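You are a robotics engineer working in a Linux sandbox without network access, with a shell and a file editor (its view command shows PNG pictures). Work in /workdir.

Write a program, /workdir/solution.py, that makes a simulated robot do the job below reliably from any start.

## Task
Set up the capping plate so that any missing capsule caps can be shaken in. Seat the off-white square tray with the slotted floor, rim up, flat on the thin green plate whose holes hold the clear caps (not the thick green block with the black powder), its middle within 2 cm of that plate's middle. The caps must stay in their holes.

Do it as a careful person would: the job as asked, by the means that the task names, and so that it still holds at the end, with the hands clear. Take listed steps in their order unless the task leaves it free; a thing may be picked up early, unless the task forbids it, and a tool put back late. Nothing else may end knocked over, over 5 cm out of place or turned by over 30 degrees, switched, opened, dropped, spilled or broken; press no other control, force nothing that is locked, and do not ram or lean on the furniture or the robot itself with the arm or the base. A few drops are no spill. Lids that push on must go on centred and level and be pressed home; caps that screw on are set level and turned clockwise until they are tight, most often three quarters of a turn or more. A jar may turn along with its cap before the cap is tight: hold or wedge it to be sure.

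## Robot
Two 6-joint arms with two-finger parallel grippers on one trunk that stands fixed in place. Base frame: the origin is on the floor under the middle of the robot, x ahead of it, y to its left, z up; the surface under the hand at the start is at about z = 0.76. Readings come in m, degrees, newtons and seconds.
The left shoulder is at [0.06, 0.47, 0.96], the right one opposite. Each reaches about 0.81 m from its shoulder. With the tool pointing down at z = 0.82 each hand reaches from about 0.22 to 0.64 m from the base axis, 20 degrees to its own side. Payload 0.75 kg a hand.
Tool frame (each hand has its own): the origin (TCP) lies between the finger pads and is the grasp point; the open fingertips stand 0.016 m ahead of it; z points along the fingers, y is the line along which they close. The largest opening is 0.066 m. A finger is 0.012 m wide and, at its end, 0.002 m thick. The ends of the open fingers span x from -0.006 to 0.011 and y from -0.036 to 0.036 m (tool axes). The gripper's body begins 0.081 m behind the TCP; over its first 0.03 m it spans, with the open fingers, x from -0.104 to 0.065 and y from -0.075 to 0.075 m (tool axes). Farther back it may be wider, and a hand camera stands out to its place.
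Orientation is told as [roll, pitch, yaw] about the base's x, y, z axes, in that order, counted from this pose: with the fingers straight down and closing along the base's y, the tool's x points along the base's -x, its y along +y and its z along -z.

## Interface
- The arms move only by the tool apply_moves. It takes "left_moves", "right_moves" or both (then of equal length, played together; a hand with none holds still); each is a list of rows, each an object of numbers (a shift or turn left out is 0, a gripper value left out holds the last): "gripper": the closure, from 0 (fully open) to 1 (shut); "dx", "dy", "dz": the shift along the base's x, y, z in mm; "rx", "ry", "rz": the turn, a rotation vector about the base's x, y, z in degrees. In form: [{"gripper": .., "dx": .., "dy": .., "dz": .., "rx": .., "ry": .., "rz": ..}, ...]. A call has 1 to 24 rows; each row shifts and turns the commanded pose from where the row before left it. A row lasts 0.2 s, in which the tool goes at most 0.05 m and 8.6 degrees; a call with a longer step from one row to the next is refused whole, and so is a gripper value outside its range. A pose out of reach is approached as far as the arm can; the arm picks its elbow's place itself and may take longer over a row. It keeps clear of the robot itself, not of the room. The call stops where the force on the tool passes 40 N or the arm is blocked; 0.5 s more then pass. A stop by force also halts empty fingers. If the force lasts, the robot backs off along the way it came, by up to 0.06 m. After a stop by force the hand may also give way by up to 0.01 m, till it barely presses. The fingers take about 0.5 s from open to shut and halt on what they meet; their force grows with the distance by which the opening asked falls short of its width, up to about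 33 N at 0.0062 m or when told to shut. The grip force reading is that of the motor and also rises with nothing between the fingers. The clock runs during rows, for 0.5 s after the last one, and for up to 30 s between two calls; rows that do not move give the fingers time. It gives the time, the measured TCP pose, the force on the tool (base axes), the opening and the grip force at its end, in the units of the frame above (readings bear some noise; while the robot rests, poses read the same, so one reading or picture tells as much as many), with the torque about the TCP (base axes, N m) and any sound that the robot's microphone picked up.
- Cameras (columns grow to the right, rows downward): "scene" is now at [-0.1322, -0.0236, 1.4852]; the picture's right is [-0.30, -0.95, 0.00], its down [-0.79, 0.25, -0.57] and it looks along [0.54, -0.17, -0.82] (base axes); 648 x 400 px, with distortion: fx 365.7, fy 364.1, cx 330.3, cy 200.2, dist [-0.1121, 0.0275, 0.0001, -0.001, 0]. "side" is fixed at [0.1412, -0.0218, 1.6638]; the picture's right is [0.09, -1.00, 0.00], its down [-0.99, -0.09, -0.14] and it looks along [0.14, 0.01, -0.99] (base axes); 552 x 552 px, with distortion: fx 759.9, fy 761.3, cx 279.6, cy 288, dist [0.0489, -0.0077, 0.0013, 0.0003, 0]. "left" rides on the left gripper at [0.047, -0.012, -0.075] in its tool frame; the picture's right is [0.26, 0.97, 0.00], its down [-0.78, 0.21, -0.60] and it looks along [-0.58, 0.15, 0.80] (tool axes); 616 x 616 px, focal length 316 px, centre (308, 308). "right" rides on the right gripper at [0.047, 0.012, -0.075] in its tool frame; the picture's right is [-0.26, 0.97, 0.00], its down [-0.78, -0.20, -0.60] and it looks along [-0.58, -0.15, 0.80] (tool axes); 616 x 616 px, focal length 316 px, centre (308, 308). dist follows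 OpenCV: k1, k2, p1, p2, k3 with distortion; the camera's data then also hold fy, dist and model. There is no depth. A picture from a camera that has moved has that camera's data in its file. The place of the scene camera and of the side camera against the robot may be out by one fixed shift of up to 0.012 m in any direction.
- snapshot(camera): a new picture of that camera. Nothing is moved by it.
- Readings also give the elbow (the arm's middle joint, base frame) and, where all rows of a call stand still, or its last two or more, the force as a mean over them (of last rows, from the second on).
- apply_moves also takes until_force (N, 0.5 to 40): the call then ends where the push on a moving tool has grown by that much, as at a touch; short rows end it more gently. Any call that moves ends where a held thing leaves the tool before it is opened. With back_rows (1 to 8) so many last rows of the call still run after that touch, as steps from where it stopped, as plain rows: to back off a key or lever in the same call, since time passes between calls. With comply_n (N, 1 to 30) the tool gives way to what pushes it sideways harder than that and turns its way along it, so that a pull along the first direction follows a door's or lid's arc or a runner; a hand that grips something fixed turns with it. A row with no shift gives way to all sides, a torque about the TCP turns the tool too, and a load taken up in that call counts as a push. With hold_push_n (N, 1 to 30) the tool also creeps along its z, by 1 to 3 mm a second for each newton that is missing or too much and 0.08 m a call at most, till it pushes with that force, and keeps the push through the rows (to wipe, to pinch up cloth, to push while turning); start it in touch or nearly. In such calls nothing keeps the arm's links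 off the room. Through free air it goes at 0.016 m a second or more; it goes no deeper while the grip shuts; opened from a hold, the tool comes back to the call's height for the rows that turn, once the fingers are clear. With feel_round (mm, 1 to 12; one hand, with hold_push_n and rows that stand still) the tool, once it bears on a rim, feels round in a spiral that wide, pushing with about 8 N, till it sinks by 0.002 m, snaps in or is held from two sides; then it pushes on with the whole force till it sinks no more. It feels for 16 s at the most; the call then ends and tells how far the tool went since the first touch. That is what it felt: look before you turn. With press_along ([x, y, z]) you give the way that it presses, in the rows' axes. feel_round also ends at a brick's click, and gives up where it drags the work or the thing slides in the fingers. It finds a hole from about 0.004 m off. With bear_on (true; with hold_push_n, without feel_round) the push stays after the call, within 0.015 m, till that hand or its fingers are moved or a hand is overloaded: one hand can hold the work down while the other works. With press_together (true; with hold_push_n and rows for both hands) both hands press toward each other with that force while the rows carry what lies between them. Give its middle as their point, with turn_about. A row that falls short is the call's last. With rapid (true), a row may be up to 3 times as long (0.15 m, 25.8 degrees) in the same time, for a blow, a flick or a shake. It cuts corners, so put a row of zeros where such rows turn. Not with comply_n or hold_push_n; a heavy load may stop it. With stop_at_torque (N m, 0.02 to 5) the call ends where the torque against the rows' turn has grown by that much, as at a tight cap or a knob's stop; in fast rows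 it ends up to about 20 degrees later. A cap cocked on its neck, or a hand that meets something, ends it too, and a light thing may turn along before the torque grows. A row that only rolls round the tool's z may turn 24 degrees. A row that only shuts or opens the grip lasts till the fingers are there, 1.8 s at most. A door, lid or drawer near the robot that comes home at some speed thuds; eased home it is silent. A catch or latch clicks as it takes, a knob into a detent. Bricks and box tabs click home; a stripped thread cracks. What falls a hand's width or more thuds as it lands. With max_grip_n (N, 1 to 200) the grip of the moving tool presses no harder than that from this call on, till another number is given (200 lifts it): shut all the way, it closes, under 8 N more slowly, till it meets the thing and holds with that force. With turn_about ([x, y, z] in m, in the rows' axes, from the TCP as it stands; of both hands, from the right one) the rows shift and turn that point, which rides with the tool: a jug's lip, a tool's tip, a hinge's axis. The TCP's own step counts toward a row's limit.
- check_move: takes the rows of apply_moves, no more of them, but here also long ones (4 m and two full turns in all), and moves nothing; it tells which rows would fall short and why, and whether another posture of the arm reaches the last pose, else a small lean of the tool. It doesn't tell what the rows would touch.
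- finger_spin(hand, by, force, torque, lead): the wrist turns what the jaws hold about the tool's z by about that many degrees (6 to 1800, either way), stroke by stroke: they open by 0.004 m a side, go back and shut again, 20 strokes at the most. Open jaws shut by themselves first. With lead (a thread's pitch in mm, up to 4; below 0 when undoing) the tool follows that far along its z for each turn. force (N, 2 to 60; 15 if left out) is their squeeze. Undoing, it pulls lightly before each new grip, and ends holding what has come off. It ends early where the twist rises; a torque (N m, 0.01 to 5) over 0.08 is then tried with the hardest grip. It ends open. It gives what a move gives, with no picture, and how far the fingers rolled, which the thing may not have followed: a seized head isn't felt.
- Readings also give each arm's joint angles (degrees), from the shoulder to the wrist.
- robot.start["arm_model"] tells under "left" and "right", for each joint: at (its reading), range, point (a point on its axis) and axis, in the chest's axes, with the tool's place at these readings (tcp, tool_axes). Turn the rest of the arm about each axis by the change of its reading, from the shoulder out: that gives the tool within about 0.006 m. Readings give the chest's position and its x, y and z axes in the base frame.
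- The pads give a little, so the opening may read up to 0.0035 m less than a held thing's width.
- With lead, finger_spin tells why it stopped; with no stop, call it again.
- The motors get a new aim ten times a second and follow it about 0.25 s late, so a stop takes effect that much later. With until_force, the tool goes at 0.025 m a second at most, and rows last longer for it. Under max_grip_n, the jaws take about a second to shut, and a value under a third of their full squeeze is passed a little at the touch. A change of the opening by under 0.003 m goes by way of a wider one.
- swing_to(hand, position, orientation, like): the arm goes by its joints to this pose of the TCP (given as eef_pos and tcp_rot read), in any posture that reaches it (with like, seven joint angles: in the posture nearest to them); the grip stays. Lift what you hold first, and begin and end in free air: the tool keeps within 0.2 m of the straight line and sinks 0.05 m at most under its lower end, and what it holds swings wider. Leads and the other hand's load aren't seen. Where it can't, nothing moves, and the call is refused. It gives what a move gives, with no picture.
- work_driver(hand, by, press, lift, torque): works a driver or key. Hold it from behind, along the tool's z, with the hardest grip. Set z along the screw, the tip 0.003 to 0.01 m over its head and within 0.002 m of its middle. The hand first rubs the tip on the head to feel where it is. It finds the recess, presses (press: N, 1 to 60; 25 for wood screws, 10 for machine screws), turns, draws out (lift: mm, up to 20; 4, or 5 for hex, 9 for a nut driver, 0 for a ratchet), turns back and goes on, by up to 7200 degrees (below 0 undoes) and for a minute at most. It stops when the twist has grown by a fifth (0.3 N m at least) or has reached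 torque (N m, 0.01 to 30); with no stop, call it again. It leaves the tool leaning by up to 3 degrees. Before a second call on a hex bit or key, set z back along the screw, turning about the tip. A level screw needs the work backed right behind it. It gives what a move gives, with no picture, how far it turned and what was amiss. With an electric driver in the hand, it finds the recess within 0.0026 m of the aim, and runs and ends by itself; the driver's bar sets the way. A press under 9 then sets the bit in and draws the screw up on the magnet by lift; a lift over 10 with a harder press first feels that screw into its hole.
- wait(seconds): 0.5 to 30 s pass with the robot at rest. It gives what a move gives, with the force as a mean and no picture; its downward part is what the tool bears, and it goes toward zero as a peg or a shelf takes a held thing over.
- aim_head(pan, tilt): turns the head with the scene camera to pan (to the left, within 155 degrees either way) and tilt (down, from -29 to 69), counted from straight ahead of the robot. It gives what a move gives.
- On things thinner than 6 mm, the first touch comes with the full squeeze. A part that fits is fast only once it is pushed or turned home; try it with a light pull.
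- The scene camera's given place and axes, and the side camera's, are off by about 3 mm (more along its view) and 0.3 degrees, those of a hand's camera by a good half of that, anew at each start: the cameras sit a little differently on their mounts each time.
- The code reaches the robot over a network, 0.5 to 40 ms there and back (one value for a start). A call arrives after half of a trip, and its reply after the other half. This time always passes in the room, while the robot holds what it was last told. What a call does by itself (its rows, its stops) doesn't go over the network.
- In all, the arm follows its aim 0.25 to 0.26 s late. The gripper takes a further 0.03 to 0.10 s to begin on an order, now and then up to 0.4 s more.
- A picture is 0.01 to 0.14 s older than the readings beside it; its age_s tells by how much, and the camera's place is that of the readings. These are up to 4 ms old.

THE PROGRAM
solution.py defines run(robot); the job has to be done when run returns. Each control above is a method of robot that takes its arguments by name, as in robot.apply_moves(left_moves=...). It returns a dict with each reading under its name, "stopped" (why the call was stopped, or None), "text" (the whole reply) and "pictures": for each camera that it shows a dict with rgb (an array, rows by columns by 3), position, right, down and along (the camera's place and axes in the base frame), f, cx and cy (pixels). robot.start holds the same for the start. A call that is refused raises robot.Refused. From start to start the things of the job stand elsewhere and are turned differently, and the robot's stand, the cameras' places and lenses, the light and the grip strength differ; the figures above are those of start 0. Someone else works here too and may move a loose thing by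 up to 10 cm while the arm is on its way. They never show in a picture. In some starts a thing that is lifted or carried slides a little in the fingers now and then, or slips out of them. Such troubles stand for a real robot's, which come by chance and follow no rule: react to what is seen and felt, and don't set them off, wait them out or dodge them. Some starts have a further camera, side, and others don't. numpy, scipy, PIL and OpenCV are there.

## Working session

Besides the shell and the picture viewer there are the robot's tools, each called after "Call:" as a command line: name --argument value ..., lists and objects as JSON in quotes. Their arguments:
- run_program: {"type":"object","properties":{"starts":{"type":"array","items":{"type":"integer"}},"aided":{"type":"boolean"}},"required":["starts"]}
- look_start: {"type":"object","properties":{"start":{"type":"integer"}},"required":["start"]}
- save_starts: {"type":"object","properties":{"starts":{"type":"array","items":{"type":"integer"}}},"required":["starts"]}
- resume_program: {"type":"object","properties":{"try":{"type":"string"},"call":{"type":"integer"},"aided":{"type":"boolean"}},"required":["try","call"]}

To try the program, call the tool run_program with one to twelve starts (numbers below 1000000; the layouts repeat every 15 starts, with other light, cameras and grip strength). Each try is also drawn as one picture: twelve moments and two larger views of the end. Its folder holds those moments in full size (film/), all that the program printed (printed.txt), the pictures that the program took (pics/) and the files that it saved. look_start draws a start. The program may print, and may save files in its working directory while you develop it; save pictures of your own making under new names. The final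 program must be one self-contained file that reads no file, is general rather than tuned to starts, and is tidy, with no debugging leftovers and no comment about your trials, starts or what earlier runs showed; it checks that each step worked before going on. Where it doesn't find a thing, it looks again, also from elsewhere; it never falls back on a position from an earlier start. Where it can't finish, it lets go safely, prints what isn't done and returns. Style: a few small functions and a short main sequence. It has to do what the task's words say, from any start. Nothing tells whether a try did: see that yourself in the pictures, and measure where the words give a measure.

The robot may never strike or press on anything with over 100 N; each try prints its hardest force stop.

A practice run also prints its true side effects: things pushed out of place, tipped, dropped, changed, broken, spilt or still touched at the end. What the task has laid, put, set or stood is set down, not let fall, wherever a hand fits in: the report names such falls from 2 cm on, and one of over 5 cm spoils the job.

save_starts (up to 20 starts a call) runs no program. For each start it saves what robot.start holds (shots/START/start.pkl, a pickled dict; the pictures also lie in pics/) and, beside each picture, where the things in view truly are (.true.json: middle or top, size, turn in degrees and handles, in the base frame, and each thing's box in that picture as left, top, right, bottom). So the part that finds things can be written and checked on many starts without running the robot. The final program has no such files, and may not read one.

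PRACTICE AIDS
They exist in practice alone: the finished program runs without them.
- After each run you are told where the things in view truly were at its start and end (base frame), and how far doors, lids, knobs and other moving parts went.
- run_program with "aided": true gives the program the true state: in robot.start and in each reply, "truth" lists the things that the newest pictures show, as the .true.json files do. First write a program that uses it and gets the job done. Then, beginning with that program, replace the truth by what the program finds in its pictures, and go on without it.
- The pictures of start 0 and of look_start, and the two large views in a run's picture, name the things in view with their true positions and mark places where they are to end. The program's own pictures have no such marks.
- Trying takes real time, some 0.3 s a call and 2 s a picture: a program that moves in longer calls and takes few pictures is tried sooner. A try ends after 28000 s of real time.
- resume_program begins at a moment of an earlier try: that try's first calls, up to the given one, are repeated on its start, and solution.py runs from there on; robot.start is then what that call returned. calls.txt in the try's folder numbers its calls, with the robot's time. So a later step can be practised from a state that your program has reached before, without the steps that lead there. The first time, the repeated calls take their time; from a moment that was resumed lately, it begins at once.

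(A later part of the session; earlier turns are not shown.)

Call:
run_program --starts '[4,8]' --aided true

```text
start 4: the program ran to its end; ended at 299 s after 226 calls; force stops 0; side effects: none; picture: runs/004_start4/film.png
truly, at the start (base frame, m): capsule shaker tray middle [0.381, 0.181, 0.774], turned -164.0 degrees; capping plate face top [0.35, -0.039, 0.772], turned -168.0 degrees; capsule cap middle [0.283, -0.006, 0.77], turned -90.0 degrees; capsule cap middle [0.335, -0.062, 0.77], turned -145.0 degrees; capsule cap middle [0.337, -0.009, 0.77], turned -11.0 degrees; capsule cap middle [0.334, 0.004, 0.77], turned 96.0 degrees; capsule cap middle [0.352, -0.019, 0.77], turned -141.0 degrees; capsule cap middle [0.332, 0.017, 0.77], turned 87.0 degrees; capsule cap middle [0.35, -0.006, 0.77], turned -173.0 degrees; capsule cap middle [0.347, 0.007, 0.77], turned -68.0 degrees; capsule cap middle [0.344, 0.02, 0.77], turned -129.0 degrees; capsule cap middle [0.365, -0.016, 0.77], turned -71.0 degrees; capsule cap middle [0.368, -0.029, 0.77], turned -81.0 degrees; capsule cap middle [0.363, -0.003, 0.77], turned 47.0 degrees; capping plate middle [0.35, -0.039, 0.766], turned -168.0 degrees; capsule cap middle [0.36, 0.01, 0.77], turned -58.0 degrees
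truly, at the end (base frame, m): capsule shaker tray middle [0.352, -0.047, 0.788], turned 102.0 degrees; capping plate face top [0.353, -0.047, 0.772], turned -168.0 degrees; capsule cap middle [0.312, -0.075, 0.77], turned 117.0 degrees; capsule cap middle [0.325, -0.072, 0.77], turned 72.0 degrees; capsule cap middle [0.338, -0.07, 0.77], turned -146.0 degrees; capsule cap middle [0.309, -0.062, 0.77], turned 11.0 degrees; capsule cap middle [0.322, -0.06, 0.77], turned 73.0 degrees; capsule cap middle [0.335, -0.057, 0.77], turned -131.0 degrees; capsule cap middle [0.348, -0.054, 0.77], turned -98.0 degrees; capsule cap middle [0.307, -0.05, 0.77], turned 19.0 degrees; capsule cap middle [0.319, -0.047, 0.77], turned 68.0 degrees; capsule cap middle [0.332, -0.045, 0.77], turned -74.0 degrees; capping plate middle [0.353, -0.047, 0.766], turned -168.0 degrees; capsule cap middle [0.345, -0.042, 0.77], turned 102.0 degrees; capsule cap middle [0.358, -0.039, 0.77], turned 38.0 degrees; capsule cap middle [0.304, -0.037, 0.77], turned -101.0 degrees
truly, parts that move: sprung hole plate slides from 0 (shut) to 14 (open) mm: -0 at the start, -0 to -0 on the way, -0 at the end; pill box's Monday lid turns from 0 (shut) to 125 (open) degrees: -0 at the start, -0 to -0 on the way, -0 at the end
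0.0023 r0.520 F[-8.2, 10.1, 0.0]
[199 266.6] measure tray  OFF [ 2.9  1.9 23.9] y0.4 t0.4 TRUE tray [0.356, -0.046, 0.81] tilt 1 rel [ 4.  0. 24.] yaw 0 plate [0.352, -0.046]
[200 268.0]   move left x1 [335.2  31.2 826.5] err [ 1.2 -0.8  2. ] [-0.3 -0.3 -0.3] w0.0023 r0.518 F[-1.5, 3.9, 2.7]
[201 268.0] measure tray  OFF [ 0.   0.1 22.6] y-0.3 t0.4 TRUE tray [0.353, -0.047, 0.808] tilt 1 rel [ 1. -1. 22.] yaw 0 plate [0.352, -0.046]
[205 273.2]   move left x4 [334.7  30.1 814.2] err [ 0.7 -1.6  1.9] [-0.4 -0.2  0.1] w0.0023 r0.517 F[8.5, -11.4, -9.2]
[206 273.2] measure tray  OFF [ 0.1 -2.3 10.6] y0.1 t0.5 TRUE tray [0.352, -0.049, 0.796] tilt 1 rel [ 0. -3. 10.] yaw 0 plate [0.352, -0.046]
[208 275.9]   move left x2 [334.6  33.2 812.6] err [0.2 0.4 0.3] [ 0.1 -0.1 -0.1] w0.0023 r0.517 F[-0.6, 0.9, 1.7]
[209 275.9] measure tray  OFF [-0.3  1.2  8.1] y-0.0 t0.1 TRUE tray [0.352, -0.045, 0.794] tilt 0 rel [0. 1. 8.] yaw 0 plate [0.352, -0.046]
[213 280.6]   move left x4 [334.5  32.1 807.7] err [ 0.  -0.2 -1.2] [ 0. -0. -0.] w0.0023 r0.517 F[-10.7, 17.1, 0.2]
[214 280.6] measure tray  OFF [-0.1 -0.4  3.2] y-0.1 t0.0 TRUE tray [0.352, -0.046, 0.789] tilt 0 rel [0. 0. 3.] yaw 0 plate [0.352, -0.046]
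[215 282.0]   move left x1 [334.4  32.5 805.1] err [ 0.  -0.   0.6] [ 0.  -0.1 -0. ] w0.0023 r0.516 F[4.5, -3.3, 6.9]
[216 282.0] measure tray  OFF [ 0.  -0.2  2.4] y0.1 t1.3 TRUE tray [0.352, -0.046, 0.788] tilt 1 rel [0. 0. 2.] yaw 0 plate [0.352, -0.046]
[218 284.5]   move left x2 [334.7  31.3 804.9] err [ 0.2 -1.   0.5] [-0.2  0.   0.2] w0.0023 r0.521 F[8.1, -12.5, 10.0]
[219 284.5] measure tray  OFF [ 0.7 -0.8  2.5] y0.2 t1.5 TRUE tray [0.353, -0.047, 0.788] tilt 2 rel [0. 0. 2.] yaw 0 plate [0.353, -0.047]
[222 288.5]   move left x1 [336.   30.5 867. ] err [ 1.6 -2.3  2.4] [-0.   0.1  0. ] w0.0277 r0.529 F[-1.2, 0.3, -8.8]
[223 292.0]   move left x1 [ 337.1  314.4 1017.2] err [ 7.1 -5.6 17.2] [-1.3 -1.  -0.5] w0.0277 r0.391 F[13.0, -7.8, 1.7]
[224 292.0] measure tray  OFF [ 0.  -0.2  1.7] y0.0 t0.9 TRUE tray [0.352, -0.047, 0.788] tilt 1 rel [-1.  0.  2.] yaw 0 plate [0.353, -0.047]
[224 292.0]   move left x0 [ 337.1  314.4 1017.2] err [ 7.1 -5.6 17.2] [-1.3 -1.  -0.5] w0.0277 r0.391 F[13.0, -7.8, 1.7]
[226 299.2]   move right x2 [ 335.4 -319.9  996.6] err [ 5.4  0.1 -3.4] [-2.1  1.6  0.5] w0.066 r0.391 F[7.2, 5.1, -3.2]
The tray is seated on the capping plate.
END 226 299.2 TRUE tray [0.352, -0.047, 0.788] tilt 1 rel [-1.  0.  2.] yaw 0 plate [0.353, -0.047]

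start 8: the program ran to its end; ended at 154 s after 110 calls; force stops 0; side effects: none; picture: runs/004_start8/film.png
truly, at the start (base frame, m): capsule shaker tray middle [0.394, 0.06, 0.774], turned -116.0 degrees; capping plate face top [0.403, -0.165, 0.772], turned 19.0 degrees; capsule cap middle [0.403, -0.227, 0.77], turned -20.0 degrees; capsule cap middle [0.416, -0.222, 0.77], turned 58.0 degrees; capsule cap middle [0.391, -0.231, 0.77], turned 111.0 degrees; capsule cap middle [0.428, -0.218, 0.77], turned -86.0 degrees; capsule cap middle [0.379, -0.235, 0.77], turned -36.0 degrees; capsule cap middle [0.44, -0.214, 0.77], turned 44.0 degrees; capsule cap middle [0.366, -0.239, 0.77], turned -61.0 degrees; capsule cap middle [0.453, -0.21, 0.77], turned 57.0 degrees; capsule cap middle [0.399, -0.215, 0.77], turned 129.0 degrees; capsule cap middle [0.412, -0.21, 0.77], turned 119.0 degrees; capsule cap middle [0.387, -0.219, 0.77], turned 111.0 degrees; capsule cap middle [0.424, -0.206, 0.77], turned -77.0 degrees; capsule cap middle [0.465, -0.206, 0.77], turned 78.0 degrees; capsule cap middle [0.375, -0.223, 0.77], turned -3.0 degrees
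truly, at the end (base frame, m): capsule shaker tray middle [0.403, -0.166, 0.786], turned -161.0 degrees; capping plate face top [0.403, -0.165, 0.772], turned 19.0 degrees; capping plate middle [0.403, -0.165, 0.766], turned 19.0 degrees; filled capsule body middle [0.615, 0.306, 0.785], turned -24.0 degrees; filled capsule body middle [0.615, 0.254, 0.785], turned 175.0 degrees; filled capsule body middle [0.628, 0.293, 0.785], turned -77.0 degrees; filled capsule body middle [0.628, 0.28, 0.785], turned -148.0 degrees; filled capsule body middle [0.628, 0.267, 0.785], turned -69.0 degrees; filled capsule body middle [0.641, 0.293, 0.785], turned 30.0 degrees; filled capsule body middle [0.641, 0.267, 0.785], turned 42.0 degrees; sprung hole plate middle [0.66, 0.3, 0.793], slid to -0.0 (shut 0.0, open 0.014); powder guard frame middle [0.66, 0.3, 0.802], turned -90.0 degrees; filled capsule body middle [0.654, 0.254, 0.785], turned -68.0 degrees; filled capsule body middle [0.667, 0.267, 0.785], turned 73.0 degrees; filled capsule body middle [0.667, 0.254, 0.785], turned -17.0 degrees; body plate middle [0.66, 0.3, 0.784], turned -90.0 degrees
truly, parts that move: sprung hole plate slides from 0 (shut) to 14 (open) mm: -0 at the start, -0 to -0 on the way, -0 at the end
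 F[-9.6, -9.3, 0.2]
[89 129.5] measure tray  OFF [-2.7  5.4 29.8] y0.0 t0.1 TRUE tray [0.399, -0.157, 0.816] tilt 0 rel [-4.  8. 30.] yaw 0 plate [0.403, -0.165]
[90 131.1]   move right x1 [ 333.7 -182.3  824.5] err [0.7 1.7 1. ] [ 0.3 -0.2 -0.1] w0.0023 r0.393 F[1.6, 2.4, 4.3]
[91 131.1] measure tray  OFF [ 2.5  0.5 20.9] y-0.2 t0.5 TRUE tray [0.405, -0.163, 0.808] tilt 1 rel [ 2.  2. 22.] yaw 0 plate [0.403, -0.165]
[92 132.6]   move right x1 [ 332.2 -185.5  823.6] err [ 0.2 -0.5 -0.4] [-0.3  0.2  0.2] w0.0023 r0.392 F[8.3, 8.3, -7.5]
[93 132.6] measure tray  OFF [ 0.4 -2.1 19.1] y0.2 t0.4 TRUE tray [0.403, -0.165, 0.806] tilt 0 rel [ 0.  0. 20.] yaw 0 plate [0.403, -0.165]
[97 137.6]   move right x4 [ 332.4 -184.3  811.4] err [ 0.2 -0.  -0.5] [ 0.1 -0.2  0.3] w0.0023 r0.390 F[1.8, 2.6, 3.0]
[98 137.6] measure tray  OFF [ 0.8 -0.2  7.8] y0.1 t0.3 TRUE tray [0.403, -0.164, 0.795] tilt 0 rel [0. 1. 9.] yaw 0 plate [0.403, -0.165]
[100 140.2]   move right x2 [ 331.7 -185.1  807.7] err [-0.2 -0.5 -0.7] [-0.1  0.2  0. ] w0.0023 r0.389 F[-0.5, -0.7, 2.2]
[101 140.2] measure tray  OFF [ 0.1 -0.7  3.6] y0.0 t0.3 TRUE tray [0.403, -0.165, 0.791] tilt 0 rel [0. 0. 5.] yaw 0 plate [0.403, -0.165]
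[102 141.6]   move right x1 [ 332.7 -185.1  804.4] err [ 1.1 -0.6  0.6] [ 0.2 -0.2 -0.1] w0.0023 r0.389 F[1.9, 1.6, 4.2]
[103 141.6] measure tray  OFF [ 1.3 -0.9  0.7] y-0.2 t0.3 TRUE tray [0.404, -0.166, 0.788] tilt 0 rel [ 1. -1.  2.] yaw 0 plate [0.403, -0.165]
[103 141.6]   move right x0 [ 332.7 -185.1  804.4] err [ 1.2 -0.5  0.4] [ 0.1 -0.3 -0.2] w0.0023 r0.389 F[1.9, 1.6, 4.2]
[104 141.6] measure tray  OFF [ 1.4 -0.9  0.6] y-0.2 t0.3 TRUE tray [0.404, -0.166, 0.788] tilt 0 rel [ 1. -1.  2.] yaw 0 plate [0.403, -0.165]
[107 145.9]   move right x1 [ 332.1 -183.   865.3] err [0.3 3.  1.5] [-0.3 -0.1 -0.1] w0.0275 r0.399 F[-0.6, -0.4, -9.7]
[108 149.1]   move right x1 [ 332.2 -315.8 1005.5] err [2.2 4.2 5.5] [ 1.3  2.4 -0.1] w0.0275 r0.391 F[0.2, 0.8, -8.3]
[109 149.1] measure tray  OFF [ 0.6 -1.1 -1.2] y-0.2 t0.4 TRUE tray [0.403, -0.166, 0.786] tilt 0 rel [ 0. -1.  0.] yaw 0 plate [0.403, -0.165]
[110 154.3]   move left x1 [ 339.4  320.9 1003.5] err [9.4 0.9 3.5] [ 1.4 -0.3 -0.1] w0.0659 r0.391 F[11.4, -7.8, 1.0]
[110 154.3]   move right x0 [ 332.2 -315.8 1005.5] err [2.2 4.2 5.5] [ 1.3  2.4 -0.1] w0.0275 r0.391 F[3.1, 2.8, -4.1]
The tray is seated on the capping plate.
END 110 154.3 TRUE tray [0.403, -0.166, 0.786] tilt 0 rel [ 0. -1.  0.] yaw 0 plate [0.403, -0.165]
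```

```bash
cd /workdir; ls; wc -l core.py dbg.py; cat core.py
```

```text
core.py
dbg.py
geo.py
kin.py
pics
runs
shots
solution.py
start0
t1.py
t2.py
t3.py
t4.py
t5.py
t6.py
truth.py
view
vis.py
  588 core.py
   56 dbg.py
  644 total
"""Seat the off-white shaker tray on the thin green capping plate.

Both parts are found by their ten-by-ten grid of holes. One hand pinches the tray's rim and carries
it; the other hand's camera watches from the side and steers it until the caps enter the tray's
holes. Where no single arm reaches both parts, the tray is first set down between the arms.

Poses are 4x4 matrices in the base frame. A part's pose lies in the middle of its holed face.
"""
from collections import namedtuple
from itertools import product

import cv2
import numpy as np
from numpy.linalg import inv, norm
from scipy.spatial import cKDTree
from scipy.spatial.transform import Rotation

TABLE = 0.76
ROWS, PITCH = 10, 0.013                     # the grid of holes, alike on both parts
HALF = 0.0763                               # half the side of either part
FACE = {"tray": 0.010, "plate": 0.012}      # height of the holed face over the part's underside
RIM = 0.018                                 # height of the tray's rim over its floor
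CARRY = 0.034                               # height of the carried tray over the table
FINGERTIP = 0.018                           # from the TCP to the end of the half-shut fingers
REACH = 0.575                               # comfortable distance from shoulder to wrist
AJAR = 0.58                                 # closure that leaves the rim room on both sides
ROUNDS = 10

Grid = namedtuple("Grid", "kind pose holes lead view")


class Setback(Exception):
    """A step did not work out, and the job has to go on from a fresh look."""


# ---------------------------------------------------------------- geometry

def frame(position=(0, 0, 0), yaw=0.0, pitch=0.0, roll=0.0):
    pose = np.eye(4)
    pose[:3, :3] = Rotation.from_euler("xyz", [roll, pitch, yaw], degrees=True).as_matrix()
    pose[:3, 3] = position
    return pose


def mesh(half, step):
    line = np.arange(-round(half / step), round(half / step) + 1) * step
    return np.stack(np.meshgrid(line, line), -1)


DOWN = frame(pitch=180)
QUARTERS = [frame(yaw=90 * k) for k in range(4)]
HOLES = (mesh(ROWS // 2, 1)[1:, 1:].reshape(-1, 2) - 0.5) * PITCH
MARGIN = np.array([xy for xy in mesh(0.07, 0.005).reshape(-1, 2) if np.abs(xy).max() > 0.069])


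def up(height):
    return frame((0, 0, height))


def yaw_of(pose):
    return np.degrees(np.arctan2(pose[1, 0], pose[0, 0]))


def tilt_of(pose):
    return np.degrees(np.arccos(min(1.0, pose[2, 2])))


def level(pose, height):
    return frame((pose[0, 3], pose[1, 3], height), yaw_of(pose))


def twist(start, end):
    """Shift (m) and turn (rad), along the base axes, that lead from one pose to another."""
    turn = Rotation.from_matrix(end[:3, :3] @ start[:3, :3].T).as_rotvec()
    return np.r_[end[:3, 3] - start[:3, 3], turn]


def turned_like(square, other):
    return max((square @ quarter for quarter in QUARTERS), key=lambda pose: pose[:3, 0] @ other[:3, 0])


def gap_between(a, b):
    """Clear distance between two of the square parts; below zero where they overlap."""
    b_from_a = inv(a) @ b
    apart = max(np.abs(b_from_a[:2, 3]).max(), np.abs(inv(b_from_a)[:2, 3]).max())
    return apart - HALF * (1 + np.abs(b_from_a[0, :2]).sum())


def warp(matrix, points):
    points = np.array(points, float)
    return cv2.perspectiveTransform(points.reshape(1, -1, 2), matrix).reshape(points.shape)


# ---------------------------------------------------------------- seeing

class View:
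    """A picture with its camera, sampled by places on a plane in the room."""

    def __init__(self, picture):
        self.rgb = picture["rgb"]
        self.pose = frame(picture["position"])
        axes = np.column_stack([picture[name] for name in ("right", "down", "along")])
        self.pose[:3, :3] = Rotation.from_matrix(axes).as_matrix()
        self.lens = np.array([[picture["f"], 0, picture["cx"] - 0.5],
                              [0, picture.get("fy", picture["f"]), picture["cy"] - 0.5], [0, 0, 1]])
        self.dist = np.array(picture.get("dist", np.zeros(5)), float)

    def pixels(self, plane, xy):
        to_camera = inv(self.pose) @ plane
        points = xy @ to_camera[:3, :2].T + to_camera[:3, 3]
        x, y = np.moveaxis(points[..., :2] / np.maximum(points[..., 2:], 1e-3), -1, 0)
        k1, k2, p1, p2, k3 = self.dist
        r2 = np.minimum(x * x + y * y, 3.0)
        gain = 1 + r2 * (k1 + r2 * (k2 + r2 * k3))
        bent = np.stack([x * gain + 2 * p1 * x * y + p2 * (r2 + 2 * x * x),
                         y * gain + 2 * p2 * x * y + p1 * (r2 + 2 * y * y)], -1)
        return bent * np.diag(self.lens)[:2] + self.lens[:2, 2]

    def colours(self, plane, xy):
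        """Colours at these places on the plane; black outside the picture."""
        uv = np.clip(self.pixels(plane, xy), -9, 9999).astype(np.float32)
        rgb = cv2.remap(self.rgb, uv.reshape(-1, uv.shape[-2], 2), None, cv2.INTER_CUBIC)
        return rgb.reshape(xy.shape[:-1] + (3,)).astype(np.float32)

    def pose_of(self, pattern, pixels, guess):
        """Pose of a flat pattern whose points appear at these pixels."""
        guess = inv(self.pose) @ guess
        _, turn, shift = cv2.solvePnP(np.c_[pattern, np.zeros(len(pattern))], pixels, self.lens, self.dist,
                                      cv2.Rodrigues(guess[:3, :3])[0], guess[:3, 3:].copy(), True)
        pose = frame(shift.ravel())
        pose[:3, :3] = cv2.Rodrigues(turn)[0]
        return self.pose @ pose


def snapshot(robot, camera):
    return View(robot.snapshot(camera=camera)["pictures"][camera])


def greenness(rgb):
    red, green, blue = np.moveaxis(rgb, -1, 0)
    return (green - (red + np.maximum(red, blue)) / 2) / (green + 12)


def dark_discs(view, plane, half, step):
    """Places on the plane that are ringed by a hole-sized edge, the clearest first."""
    xy = mesh(half, step)
    shade = cv2.GaussianBlur(np.log(view.colours(plane, xy)[..., 1] + 20), None, 0.0006 / step)
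    slope = np.gradient(shade, step * 1000)[::-1]
    steepness = np.hypot(*slope) + 0.02
    offsets = mesh(PITCH / 2, step)
    radius = norm(offsets, axis=-1) + 1e-9
    ring = np.exp(-0.5 * ((radius - 0.0046) / 0.0005) ** 2)
    score = sum(cv2.filter2D(slope[k] / steepness, -1, ring * offsets[..., k] / radius / ring.sum()) for k in (0, 1))
    peak = (score == cv2.dilate(score, np.ones((int(0.008 / step),) * 2))) & (score > 0.5)
    return xy[peak][np.argsort(-score[peak])]


def grow_lattice(tree, seed):
    """Discs that form a square lattice with the seed, by (column, row), and the lattice's map."""
    discs = tree.data
    gaps, near = tree.query(discs[seed], 5)
    if not 0.75 * PITCH < gaps[1] <= gaps[4] < 1.3 * PITCH:
        return None
    cross = sorted(near[1:], key=lambda k: np.arctan2(*(discs[k] - discs[seed])[::-1]))
    spokes = discs[cross] - discs[seed]
    a, b = (spokes[:2] - spokes[2:]) / 2
    if np.abs(spokes[:2] + spokes[2:]).max() > 0.25 * PITCH or abs(a @ b) > 0.3 * PITCH ** 2:
        return None
    matrix = np.vstack([np.c_[a, b, discs[seed]], [0, 0, 1]])
    sites = dict(zip([(0, 0), (1, 0), (0, 1), (-1, 0), (0, -1)], [seed, *cross]))
    for _ in range(2 * ROWS):
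        fringe = list({(i + di, j + dj) for i, j in sites for di in (-1, 0, 1) for dj in (-1, 0, 1)} - set(sites))
        new = {site: k for site, gap, k in zip(fringe, *tree.query(warp(matrix, fringe))) if gap < 0.2 * PITCH}
        if not new:
            break
        sites.update(new)
        fitted = len(sites) >= 12 and cv2.findHomography(np.array(list(sites), float), discs[list(sites.values())])[0]
        matrix = fitted if isinstance(fitted, np.ndarray) else matrix
    return (sites, matrix) if len(sites) >= 20 else None


def lattice_middle(view, plane, sites, matrix):
    """Middle of the ten-by-ten window that best tells holes from blank face, and its lead over the next."""
    index = np.array(list(sites))
    span = mesh(2 * ROWS, 1)
    rgb = view.colours(plane, warp(matrix, span))
    around = np.min([view.colours(plane, warp(matrix, span + corner))[..., 1]
                     for corner in product((-0.5, 0.5), repeat=2)], axis=0)
    face = view.colours(plane, warp(matrix, index + 0.5))
    blank = (rgb[..., 1] > 0.5 * np.percentile(face[:, 1], 25)) & (rgb[..., 1] > 0.85 * around)
    blank[index[:, 1] + 2 * ROWS, index[:, 0] + 2 * ROWS] = False
    green = np.median(greenness(face)) > 0.12
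    blanks = span[blank & (greenness(rgb) > 0.05) if green else blank]
    camera = (inv(plane) @ view.pose)[:3, 3]
    places = warp(matrix, blanks) if len(blanks) else blanks
    sights = places + (camera[:2] - places) * (0 if green else RIM / camera[2])
    sights = warp(inv(matrix), sights) if len(blanks) else blanks

    def merit(middle):
        inside = np.abs(blanks - middle).max(1) < ROWS / 2
        in_sight = np.abs(sights - middle).max(1) < 0.072 / PITCH
        return 2 * np.sum(np.abs(index - middle).max(1) < ROWS / 2) - np.sum(inside & in_sight)

    second, best = sorted(mesh(ROWS // 2 + 1, 1).reshape(-1, 2) + 0.5 + np.round(np.median(index, 0)), key=merit)[-2:]
    return best, merit(best) - merit(second)


def kind_of(view, pose):
    """The plate is green out to its edge, the tray is pale; the orange plate and the framed block are neither."""
    margin = view.colours(pose, MARGIN)
    face = np.median(greenness(view.colours(pose, HOLES + PITCH / 2)))
    if np.percentile(greenness(margin), 80) > 0.08:
        return "plate"
    return "tray" if -0.25 < face < 0.12 else None


def find_grids(view, plane, half):
    """All grids of holes that lie roughly in the plane, within half of its origin."""
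    discs = dark_discs(view, plane, half, PITCH / 16)
    tree, used, grids = cKDTree(discs), set(), []
    for seed in range(len(discs)):
        lattice = seed not in used and grow_lattice(tree, seed)
        if not lattice:
            continue
        sites, matrix = lattice
        used.update(sites.values())
        middle, lead = lattice_middle(view, plane, sites, matrix)
        pattern = (np.array(list(sites)) - middle) * PITCH
        inside = np.abs(pattern).max(1) < ROWS * PITCH / 2
        if inside.sum() >= 20:
            centre, along = warp(matrix, [middle, middle + (1, 0)])
            guess = plane @ frame((*centre, 0), np.degrees(np.arctan2(*(along - centre)[::-1])))
            pose = view.pose_of(pattern[inside], view.pixels(plane, discs[list(sites.values())][inside]), guess)
            grids.append(Grid(kind_of(view, pose), pose, inside.sum(), lead, view))
    return grids


def measure(view, kind, guess):
    """Exact pose of the part near the guess, turned like it; None where it isn't clearly seen."""
    grids = [grid for grid in find_grids(view, guess, 0.18)
             if grid.kind == kind and grid.lead >= 3 and norm(twist(guess, grid.pose)[:2]) < 0.15]
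    if not grids:
        return None
    pose = turned_like(max(grids, key=lambda grid: grid.holes).pose, guess)
    for slack in (0.003, 0.0012):
        discs = dark_discs(view, pose, 0.07, PITCH / 48)
        gaps, near = cKDTree(discs).query(HOLES)
        hit = gaps < slack
        if hit.sum() < 16:
            return None
        pose = view.pose_of(HOLES[hit], view.pixels(pose, discs[near[hit]]), pose)
    return pose


# ---------------------------------------------------------------- moving

class Arm:
    """One arm. Its joints trail their command by friction; that lag is learned and taken up."""

    JOINTS = [0, 1, 3, 4, 5, 6]

    def __init__(self, robot, side):
        self.robot, self.side = robot, side
        self.sign = 1 if side == "left" else -1
        self.model = robot.start["arm_model"][side]
        points = np.array(self.model["point"])
        self.shoulder = points[1] + robot.start["chest position"]
        self.hand_length = norm(self.model["tcp"] - points[5])
        self.read(robot.start)
        self.forget_lag()

    def read(self, reply):
        self.pose = frame(reply[f"{self.side}_eef_pos"], *reply[f"{self.side}_tcp_rot"][::-1]) @ DOWN
        self.angles = reply[f"{self.side}_joint angles"]
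        self.opening = reply[f"{self.side}_gripper_width"]

    def forget_lag(self):
        self.command = self.pose
        self.lag = np.zeros((2, 6))

    def reach(self, tool):
        return norm(tool[:3, 3] - self.hand_length * tool[:3, 2] - self.shoulder)

    def jacobian(self):
        link, axes, points = np.eye(4), [], []
        for j in self.JOINTS:
            axis, point = np.array(self.model["axis"][j]), np.array(self.model["point"][j])
            axes.append(link[:3, :3] @ axis)
            points.append(link[:3, :3] @ point + link[:3, 3])
            turn = np.eye(4)
            turn[:3, :3] = Rotation.from_rotvec(axis * (self.angles[j] - self.model["at"][j]), degrees=True).as_matrix()
            link = link @ frame(point) @ turn @ frame(-point)
        tcp = link[:3, :3] @ self.model["tcp"] + link[:3, 3]
        return np.c_[np.cross(axes, tcp - points), axes].T

    def play(self, rows):
        reply = self.robot.apply_moves(**{f"{self.side}_moves": rows})
        self.read(reply)
        if reply["stopped"]:
            self.forget_lag()
            raise Setback(f"the {self.side} hand was stopped: {reply['stopped']}")

    def shift(self, steps):
        """Shift the commanded pose by these twists, one to a row."""
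        rows = []
        for step in steps:
            values = np.r_[step[:3] * 1000, np.degrees(step[3:])].tolist()
            rows.append(dict(zip(("dx", "dy", "dz", "rx", "ry", "rz"), values)))
            turn = Rotation.from_rotvec(step[3:]).as_matrix() @ self.command[:3, :3]
            self.command = frame(self.command[:3, 3] + step[:3])
            self.command[:3, :3] = turn
        for first in range(0, len(rows), 24):
            self.play(rows[first:first + 24])

    def step(self, target, stride=0.04):
        """One smooth, straight move; joints that change direction first take up their slack."""
        jacobian, error = self.jacobian(), twist(self.pose, target)
        to_joints = np.linalg.pinv(jacobian, 0.01)
        change, lag = to_joints @ error, to_joints @ twist(self.pose, self.command)
        way, moving = (change > 0).astype(int), np.abs(change) > np.radians(0.05)
        slack = np.sign(change) * np.clip(np.sign(change) * (self.lag[way, range(6)] - lag), 0, np.radians(4)) * moving
        rows = int(np.ceil(1.6 * max(norm(error[:3]) / stride, norm(error[3:]) / (3 * stride), 0.1)))
        shares = np.diff(1 - np.cos(np.linspace(0, np.pi, rows + 1))) / 2
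        self.shift([jacobian @ slack / 2] * 2 + [share * error for share in shares])
        lag = np.linalg.pinv(self.jacobian(), 0.01) @ twist(self.pose, self.command)
        self.lag[way[moving], np.flatnonzero(moving)] = lag[moving]

    def move(self, target, within=0.01, stride=0.04):
        if self.reach(target) > REACH + 0.024:
            raise Setback(f"the {self.side} arm can't reach that far")
        for _ in range(4):
            error = twist(self.pose, target)
            if max(norm(error[:3]), 0.1 * norm(error[3:])) < within:
                break
            self.step(target, stride)

    def grip(self, closure):
        self.play([{"gripper": closure}] * 2)

    def holding(self):
        return 0.0012 < self.opening < 0.008

    def rise(self):
        self.move(up(0.06) @ self.pose, stride=0.02)

    def park(self):
        self.move(frame((0.33, 0.32 * self.sign, TABLE + 0.24), 20 * self.sign) @ DOWN, within=0.03)


# ---------------------------------------------------------------- planning

def rim_grip(arm, lean):
    """Tool pose in the tray's frame that pinches the middle of the wall on the arm's own side."""
    tip = (0, arm.sign * (HALF - 0.0013), 0.004 + 0.006 * abs(np.sin(np.radians(lean))))
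    return frame(tip, pitch=lean) @ DOWN @ up(-FINGERTIP)


def plan_grip(arm, places, reach=REACH):
    """Least lean at which the arm holds the tray at all these places, and each place turned to suit."""
    for lean in (0, 10, -10, 20, -20):
        grip = rim_grip(arm, lean)
        turned = [min((place @ quarter for quarter in QUARTERS), key=lambda pose: arm.reach(pose @ grip))
                  for place in places]
        if all(arm.reach(pose @ grip) < reach for pose in turned):
            return lean, *turned
    return None


def clutter(view, tray):
    """Function that tells which share of a pose's surroundings doesn't look like the bare table."""
    def shades(pose, xy):
        rgb = np.log(view.colours(level(pose, TABLE), xy) + 8)
        return np.stack([rgb[..., 0] - rgb[..., 1], rgb[..., 2] - rgb[..., 1], rgb[..., 1] / 8], -1)

    table = np.median(shades(tray, MARGIN * 1.6), 0)

    def share(pose):
        xy = mesh(HALF + 0.02, 0.008)
        own = np.abs(warp((inv(tray) @ pose)[np.ix_([0, 1, 3], [0, 1, 3])], xy)).max(-1) < HALF + 0.02
        return np.mean((np.abs(shades(pose, xy) - table).max(-1) > 0.12) & ~own)

    return share


def relay_spot(view, giver, taker, tray, plate):
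    """A free place on the table where one arm can leave the tray for the other."""
    share, options = clutter(view, tray), []
    for x, y in mesh(0.21, 0.015).reshape(-1, 2) + (0.4, 0):
        if any(norm(arm.shoulder[:2] - (x, y)) > REACH + 0.11 for arm in (giver, taker)):
            continue
        for yaw in range(0, 90, 15):
            spot = frame((x, y, TABLE + FACE["tray"]), yaw)
            gap = gap_between(plate, spot)
            give = gap > 0.02 and plan_grip(giver, [tray, spot])
            take = give and plan_grip(taker, [spot, plate], REACH - 0.012)
            if take:
                travel = norm(twist(tray, spot)[:2]) + norm(twist(spot, plate)[:2])
                cost = share(spot) + 0.5 * travel - 3 * min(gap, 0.05) + 0.004 * (abs(give[0]) + abs(take[0]))
                options.append((cost, give))
    return min(options, key=lambda option: option[0])[1] if options else None


def lookout(arm, target, bearing):
    """Tool pose from which the arm's camera sees the target clear of the fingers, as near that bearing as it reaches."""
    home = np.degrees(np.arctan2(*(arm.shoulder - target[:3, 3])[1::-1]))
    swing = np.clip((bearing - home + 180) % 360 - 180, -40, 40)
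    for (slant, distance), share in product(((36, 0.31), (42, 0.33), (48, 0.37), (54, 0.42)), (1, 0.5, 0)):
        sight = frame(target[:3, 3], home + share * swing + 180, -slant)
        tool = sight @ frame((0, 0, distance), pitch=9) @ DOWN @ frame((-0.047, 0, 0.075))
        if arm.reach(tool) < REACH:
            break
    return tool


# ---------------------------------------------------------------- the job

def views(robot, arms):
    """Pictures of the work area, from one viewpoint after another."""
    for pan, tilt in ((0, 54), (25, 45), (-25, 45)):
        robot.aim_head(pan=pan, tilt=tilt)
        yield snapshot(robot, "scene")
    if "side" in robot.start["pictures"]:
        yield snapshot(robot, "side")
    for arm, y in product(arms, (0.15, -0.05)):
        arm.move(lookout(arm, frame((0.4, arm.sign * y, TABLE)), 90 * arm.sign))
        view = snapshot(robot, arm.side)
        arm.park()
        yield view


def spot_parts(view):
    grids = [grid for grid in find_grids(view, frame((0.45, 0, TABLE + FACE["tray"])), 0.45)
             if grid.holes >= 50 and grid.lead >= 8]
    return {grid.kind: grid for grid in sorted(grids, key=lambda grid: grid.lead)}


def resting(grid):
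    """Pose of a part on the table, taken along its line of sight to the known height."""
    eye, seen = grid.view.pose[:3, 3], grid.pose[:3, 3]
    return frame(eye + (seen - eye) * (TABLE + FACE[grid.kind] - eye[2]) / (seen[2] - eye[2]), yaw_of(grid.pose))


def survey(robot, arms, last_plate):
    """The tray's grid and the plate's pose. A plate that the tray covers is where it was last seen."""
    found = {}
    for view in views(robot, arms):
        found = {**spot_parts(view), **found}
        if "tray" in found and "plate" in found:
            return found["tray"], resting(found["plate"])
        if "tray" in found and last_plate is not None and gap_between(last_plate, resting(found["tray"])) < 0:
            return found["tray"], last_plate
    raise Setback("the " + " and the ".join(kind for kind in FACE if kind not in found) + " can't be found")


def pick_up(arm, tray, lean, grid, plate):
    """Pinch the rim and lift the tray. Returns the tool's pose in the tray's frame, and where the tray was."""
    grip, expected = rim_grip(arm, lean), tray
    arm.grip(0)
    for height, within in ((0.085, 0.01), (0.04, 0.004), (0.04, 0.002)):
        arm.move(tray @ grip @ up(-height), within)
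        tray = measure(snapshot(arm.robot, arm.side), "tray", tray)
        if tray is None or norm(twist(expected, tray)[:2]) > 0.04:
            raise Setback("the tray is no longer where it was seen")
        expected = tray
    arm.grip(AJAR)
    arm.move(tray @ grip @ up(-0.012), 0.003, 0.015)
    arm.move(tray @ grip, 0.002, 0.01)
    arm.grip(1)
    if not arm.holding():
        raise Setback("the fingers missed the rim")
    slope = turned_like(grid.pose, tray)
    if norm(twist(plate, slope)[:2]) < HALF:
        raised = FACE["plate"]
    else:
        raised = HALF * np.sin(np.radians(tilt_of(slope)))
    origin = level(tray, TABLE + FACE["tray"] + raised) @ inv(level(slope, slope[2, 3])) @ slope
    hold = inv(origin) @ arm.pose
    carry(arm, hold, origin)
    return hold, origin


def carry(arm, hold, place):
    arm.move(level(place, TABLE + CARRY + FACE["tray"]) @ hold, 0.004, 0.02)
    if not arm.holding():
        raise Setback("the tray has slipped out of the fingers")


def let_go(arm):
    arm.grip(AJAR)
    arm.rise()


def set_down(arm):
    """Lower the tray until the hand no longer follows, ease off and let go."""
    arm.step(up(-0.006) @ arm.pose, 0.01)
    sink = np.array([0, 0, -0.003, 0, 0, 0])
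    free = twist(arm.command, arm.pose)[2]
    for _ in range(20):
        arm.shift([sink])
        behind = twist(arm.command, arm.pose)[2]
        free = min(free, behind)
        if behind - free > 0.008:
            break
    arm.shift([-sink] * 3)
    let_go(arm)


def seat(arm, watcher, hold, plate):
    """Steer the held tray onto the plate and let go. Returns the tray's pose as seen from the plate."""
    aside = plate @ frame((0, arm.sign * 0.08, 0))
    carry(arm, hold, aside)
    watcher.grip(0)
    watcher.move(lookout(watcher, plate, yaw_of(plate) - 90 * arm.sign))
    view = snapshot(arm.robot, watcher.side)
    goal = measure(view, "plate", plate)
    if goal is None:
        raise Setback("the plate is no longer where it was seen")
    goal = goal @ up(FACE["tray"])

    def offset(guess):
        tray = measure(snapshot(arm.robot, watcher.side), "tray", guess)
        if tray is None:
            raise Setback("the watching hand can't see the tray")
        return inv(goal) @ tray

    off = offset(arm.pose @ inv(hold))
    for height, within, tries in ((0.02, 0.003, 3), (0.008, 0.001, 6), (0.0045, 0.001, 4), (0.0, 0.0015, 2)):
        for _ in range(tries):
            arm.move(arm.pose @ inv(hold) @ inv(off) @ up(height) @ hold, max(within, 0.001), 0.015)
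            if not arm.holding():
                raise Setback("the tray has slipped out of the fingers")
            off = offset(goal @ up(height))
            error = twist(up(height), off)
            if max(norm(error[:2]), 0.6 * abs(error[2]), HALF * norm(error[3:])) < within:
                break
    arm.shift([np.array([0, 0, 0.004, 0, 0, 0])])
    let_go(arm)
    arm.park()
    return offset(goal)


def is_seated(off):
    return norm(off[:2, 3]) < 0.005 and abs(off[2, 3]) < 0.0018 and tilt_of(off) < 1.2


def one_round(robot, arms, grid, plate):
    """Carry the tray onto the plate, or else within the other arm's reach. True once it is seated."""
    tray = resting(grid)
    plans = [(arm, other, plan_grip(arm, [tray, plate])) for arm, other in (arms, arms[::-1])]
    plans = [(arm, other, plan) for arm, other, plan in plans if plan]
    if plans:
        arm, other, (lean, start, goal) = min(plans, key=lambda plan: abs(plan[2][0]))
        hold, origin = pick_up(arm, start, lean, grid, plate)
        return is_seated(seat(arm, other, hold, goal))
    giver, taker = sorted(arms, key=lambda arm: arm.reach(tray @ DOWN))
    plan = relay_spot(grid.view, giver, taker, tray, plate)
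    if plan is None:
        raise Setback("no arm can bring the tray to the plate")
    lean, start, spot = plan
    hold, origin = pick_up(giver, start, lean, grid, plate)
    carry(giver, hold, spot)
    set_down(giver)
    return False


def clear_hands(arms):
    for arm in arms:
        if arm.holding():
            set_down(arm)
        elif arm.pose[2, 3] < TABLE + 0.07:
            let_go(arm)
    for arm in arms:
        arm.park()


def run(robot):
    arms = Arm(robot, "left"), Arm(robot, "right")
    plate, seated = None, False
    for _ in range(ROUNDS):
        try:
            clear_hands(arms)
            if seated:
                break
            tray, plate = survey(robot, arms, plate)
            seated = one_round(robot, arms, tray, plate)
        except (Setback, robot.Refused) as trouble:
            print(f"Looking again: {trouble}")
    print("The tray is seated on the capping plate." if seated else "Not done: the tray is not seated on the capping plate.")
```

```bash
cd /workdir; cat dbg.py; ls runs; wc runs/004_start4/printed.txt
```

```text
# ================================================================ development wrapper
import pickle as _pk
np.set_printoptions(precision=1, suppress=True, linewidth=200)
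class _Robot:
    def __init__(s, r): s.r=r; s.start=r.start; s.Refused=r.Refused; s.truth={}; s.log=[]; s.n=0; s.t=0; s.last=r.start; s.note(r.start)
    def note(s, rep):
        for t in rep.get('truth') or []:
            if t['name'] in ('capsule shaker tray','capping plate face'): s.truth[t['name'][:7]]=t
        s.t=rep.get('t',s.t)
    def __getattr__(s, name):
        f=getattr(s.r,name)
        def g(**kw):
            rep=f(**kw); s.n+=1; s.note(rep)
            if name=='apply_moves':
                s.last=rep
                if rep['stopped']: print('   STOP',rep['text'][:600].replace('\n',' ; '))
                for l in rep['text'].split('\n'):
                    if not l.startswith(('t:','left','right','chest','head')) and not rep['stopped']: print('   TEXT',s.n,l[:200])
            return rep
        return g
    def tr(s):
        if len(s.truth)<2: return ''
        t,p=s.truth['capsule'],s.truth['capping']
        P=frame(p['top'],p['yaw']); d=(inv(P)@np.r_[t['centre'],1])[:3]
        return f"TRUE tray {t['centre']} tilt {t['tilt']} rel {(np.array(t['centre'])-p['top']-[0,0,0.014])*1000} yaw {(t['yaw']-p['yaw']+45)%90-45:.0f} plate {p['top'][:2]}"
def _p(P): return 'None' if P is None else f"{P[:3,3]*1000} y{yaw_of(P):.1f} t{tilt_of(P):.1f}"
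_R=None; _goal=[None]
_measure=measure
def measure(view,kind,guess):
    P=_measure(view,kind,guess)
    if kind=='plate' and P is not None: _goal[0]=P@up(FACE['tray'])
    extra=''
    if kind=='tray' and P is not None and _goal[0] is not None:
        o=inv(_goal[0])@P; extra=f" OFF {_goal[0][:3,:3]@o[:3,3]*1000} y{yaw_of(o):.1f} t{tilt_of(o):.1f}"
    print(f"[{_R.n} {_R.t}] measure {kind}",extra or _p(P),_R.tr()); return P
_move=Arm.move
def _mv(self,target,*a,**k):
    n=_R.n; _move(self,target,*a,**k); e=twist(target,self.pose)
    if VERBOSE: print(f"[{_R.n} {_R.t}]   move {self.side} x{_R.n-n} {self.pose[:3,3]*1000} err {e[:3]*1000} {np.degrees(e[3:])} w{self.opening} r{self.reach(target):.3f} F{_R.last[self.side+'_force']}")
Arm.move=_mv
def _wrap(name,show):
    f=globals()[name]
    def g(*a,**k):
        r=f(*a,**k); print(f"[{_R.n} {_R.t}] {name}",show(a,r),_R.tr()); return r
    globals()[name]=g
_wrap('survey',lambda a,r:(_goal.__setitem__(0,None),_p(r[0].pose),_p(r[1]))[1:])
_wrap('pick_up',lambda a,r:(a[0].side,'lean',a[2],a[0].opening))
_wrap('set_down',lambda a,r:'')
_wrap('carry',lambda a,r:_p(a[2]))
_run=run
def run(robot):
    global _R
    _R=_Robot(robot); _run(_R); print('END',_R.n,_R.t,_R.tr())
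VERBOSE=True
002_start4
003_start4
004_start4
004_start8
  151  3476 19062 runs/004_start4/printed.txt
```

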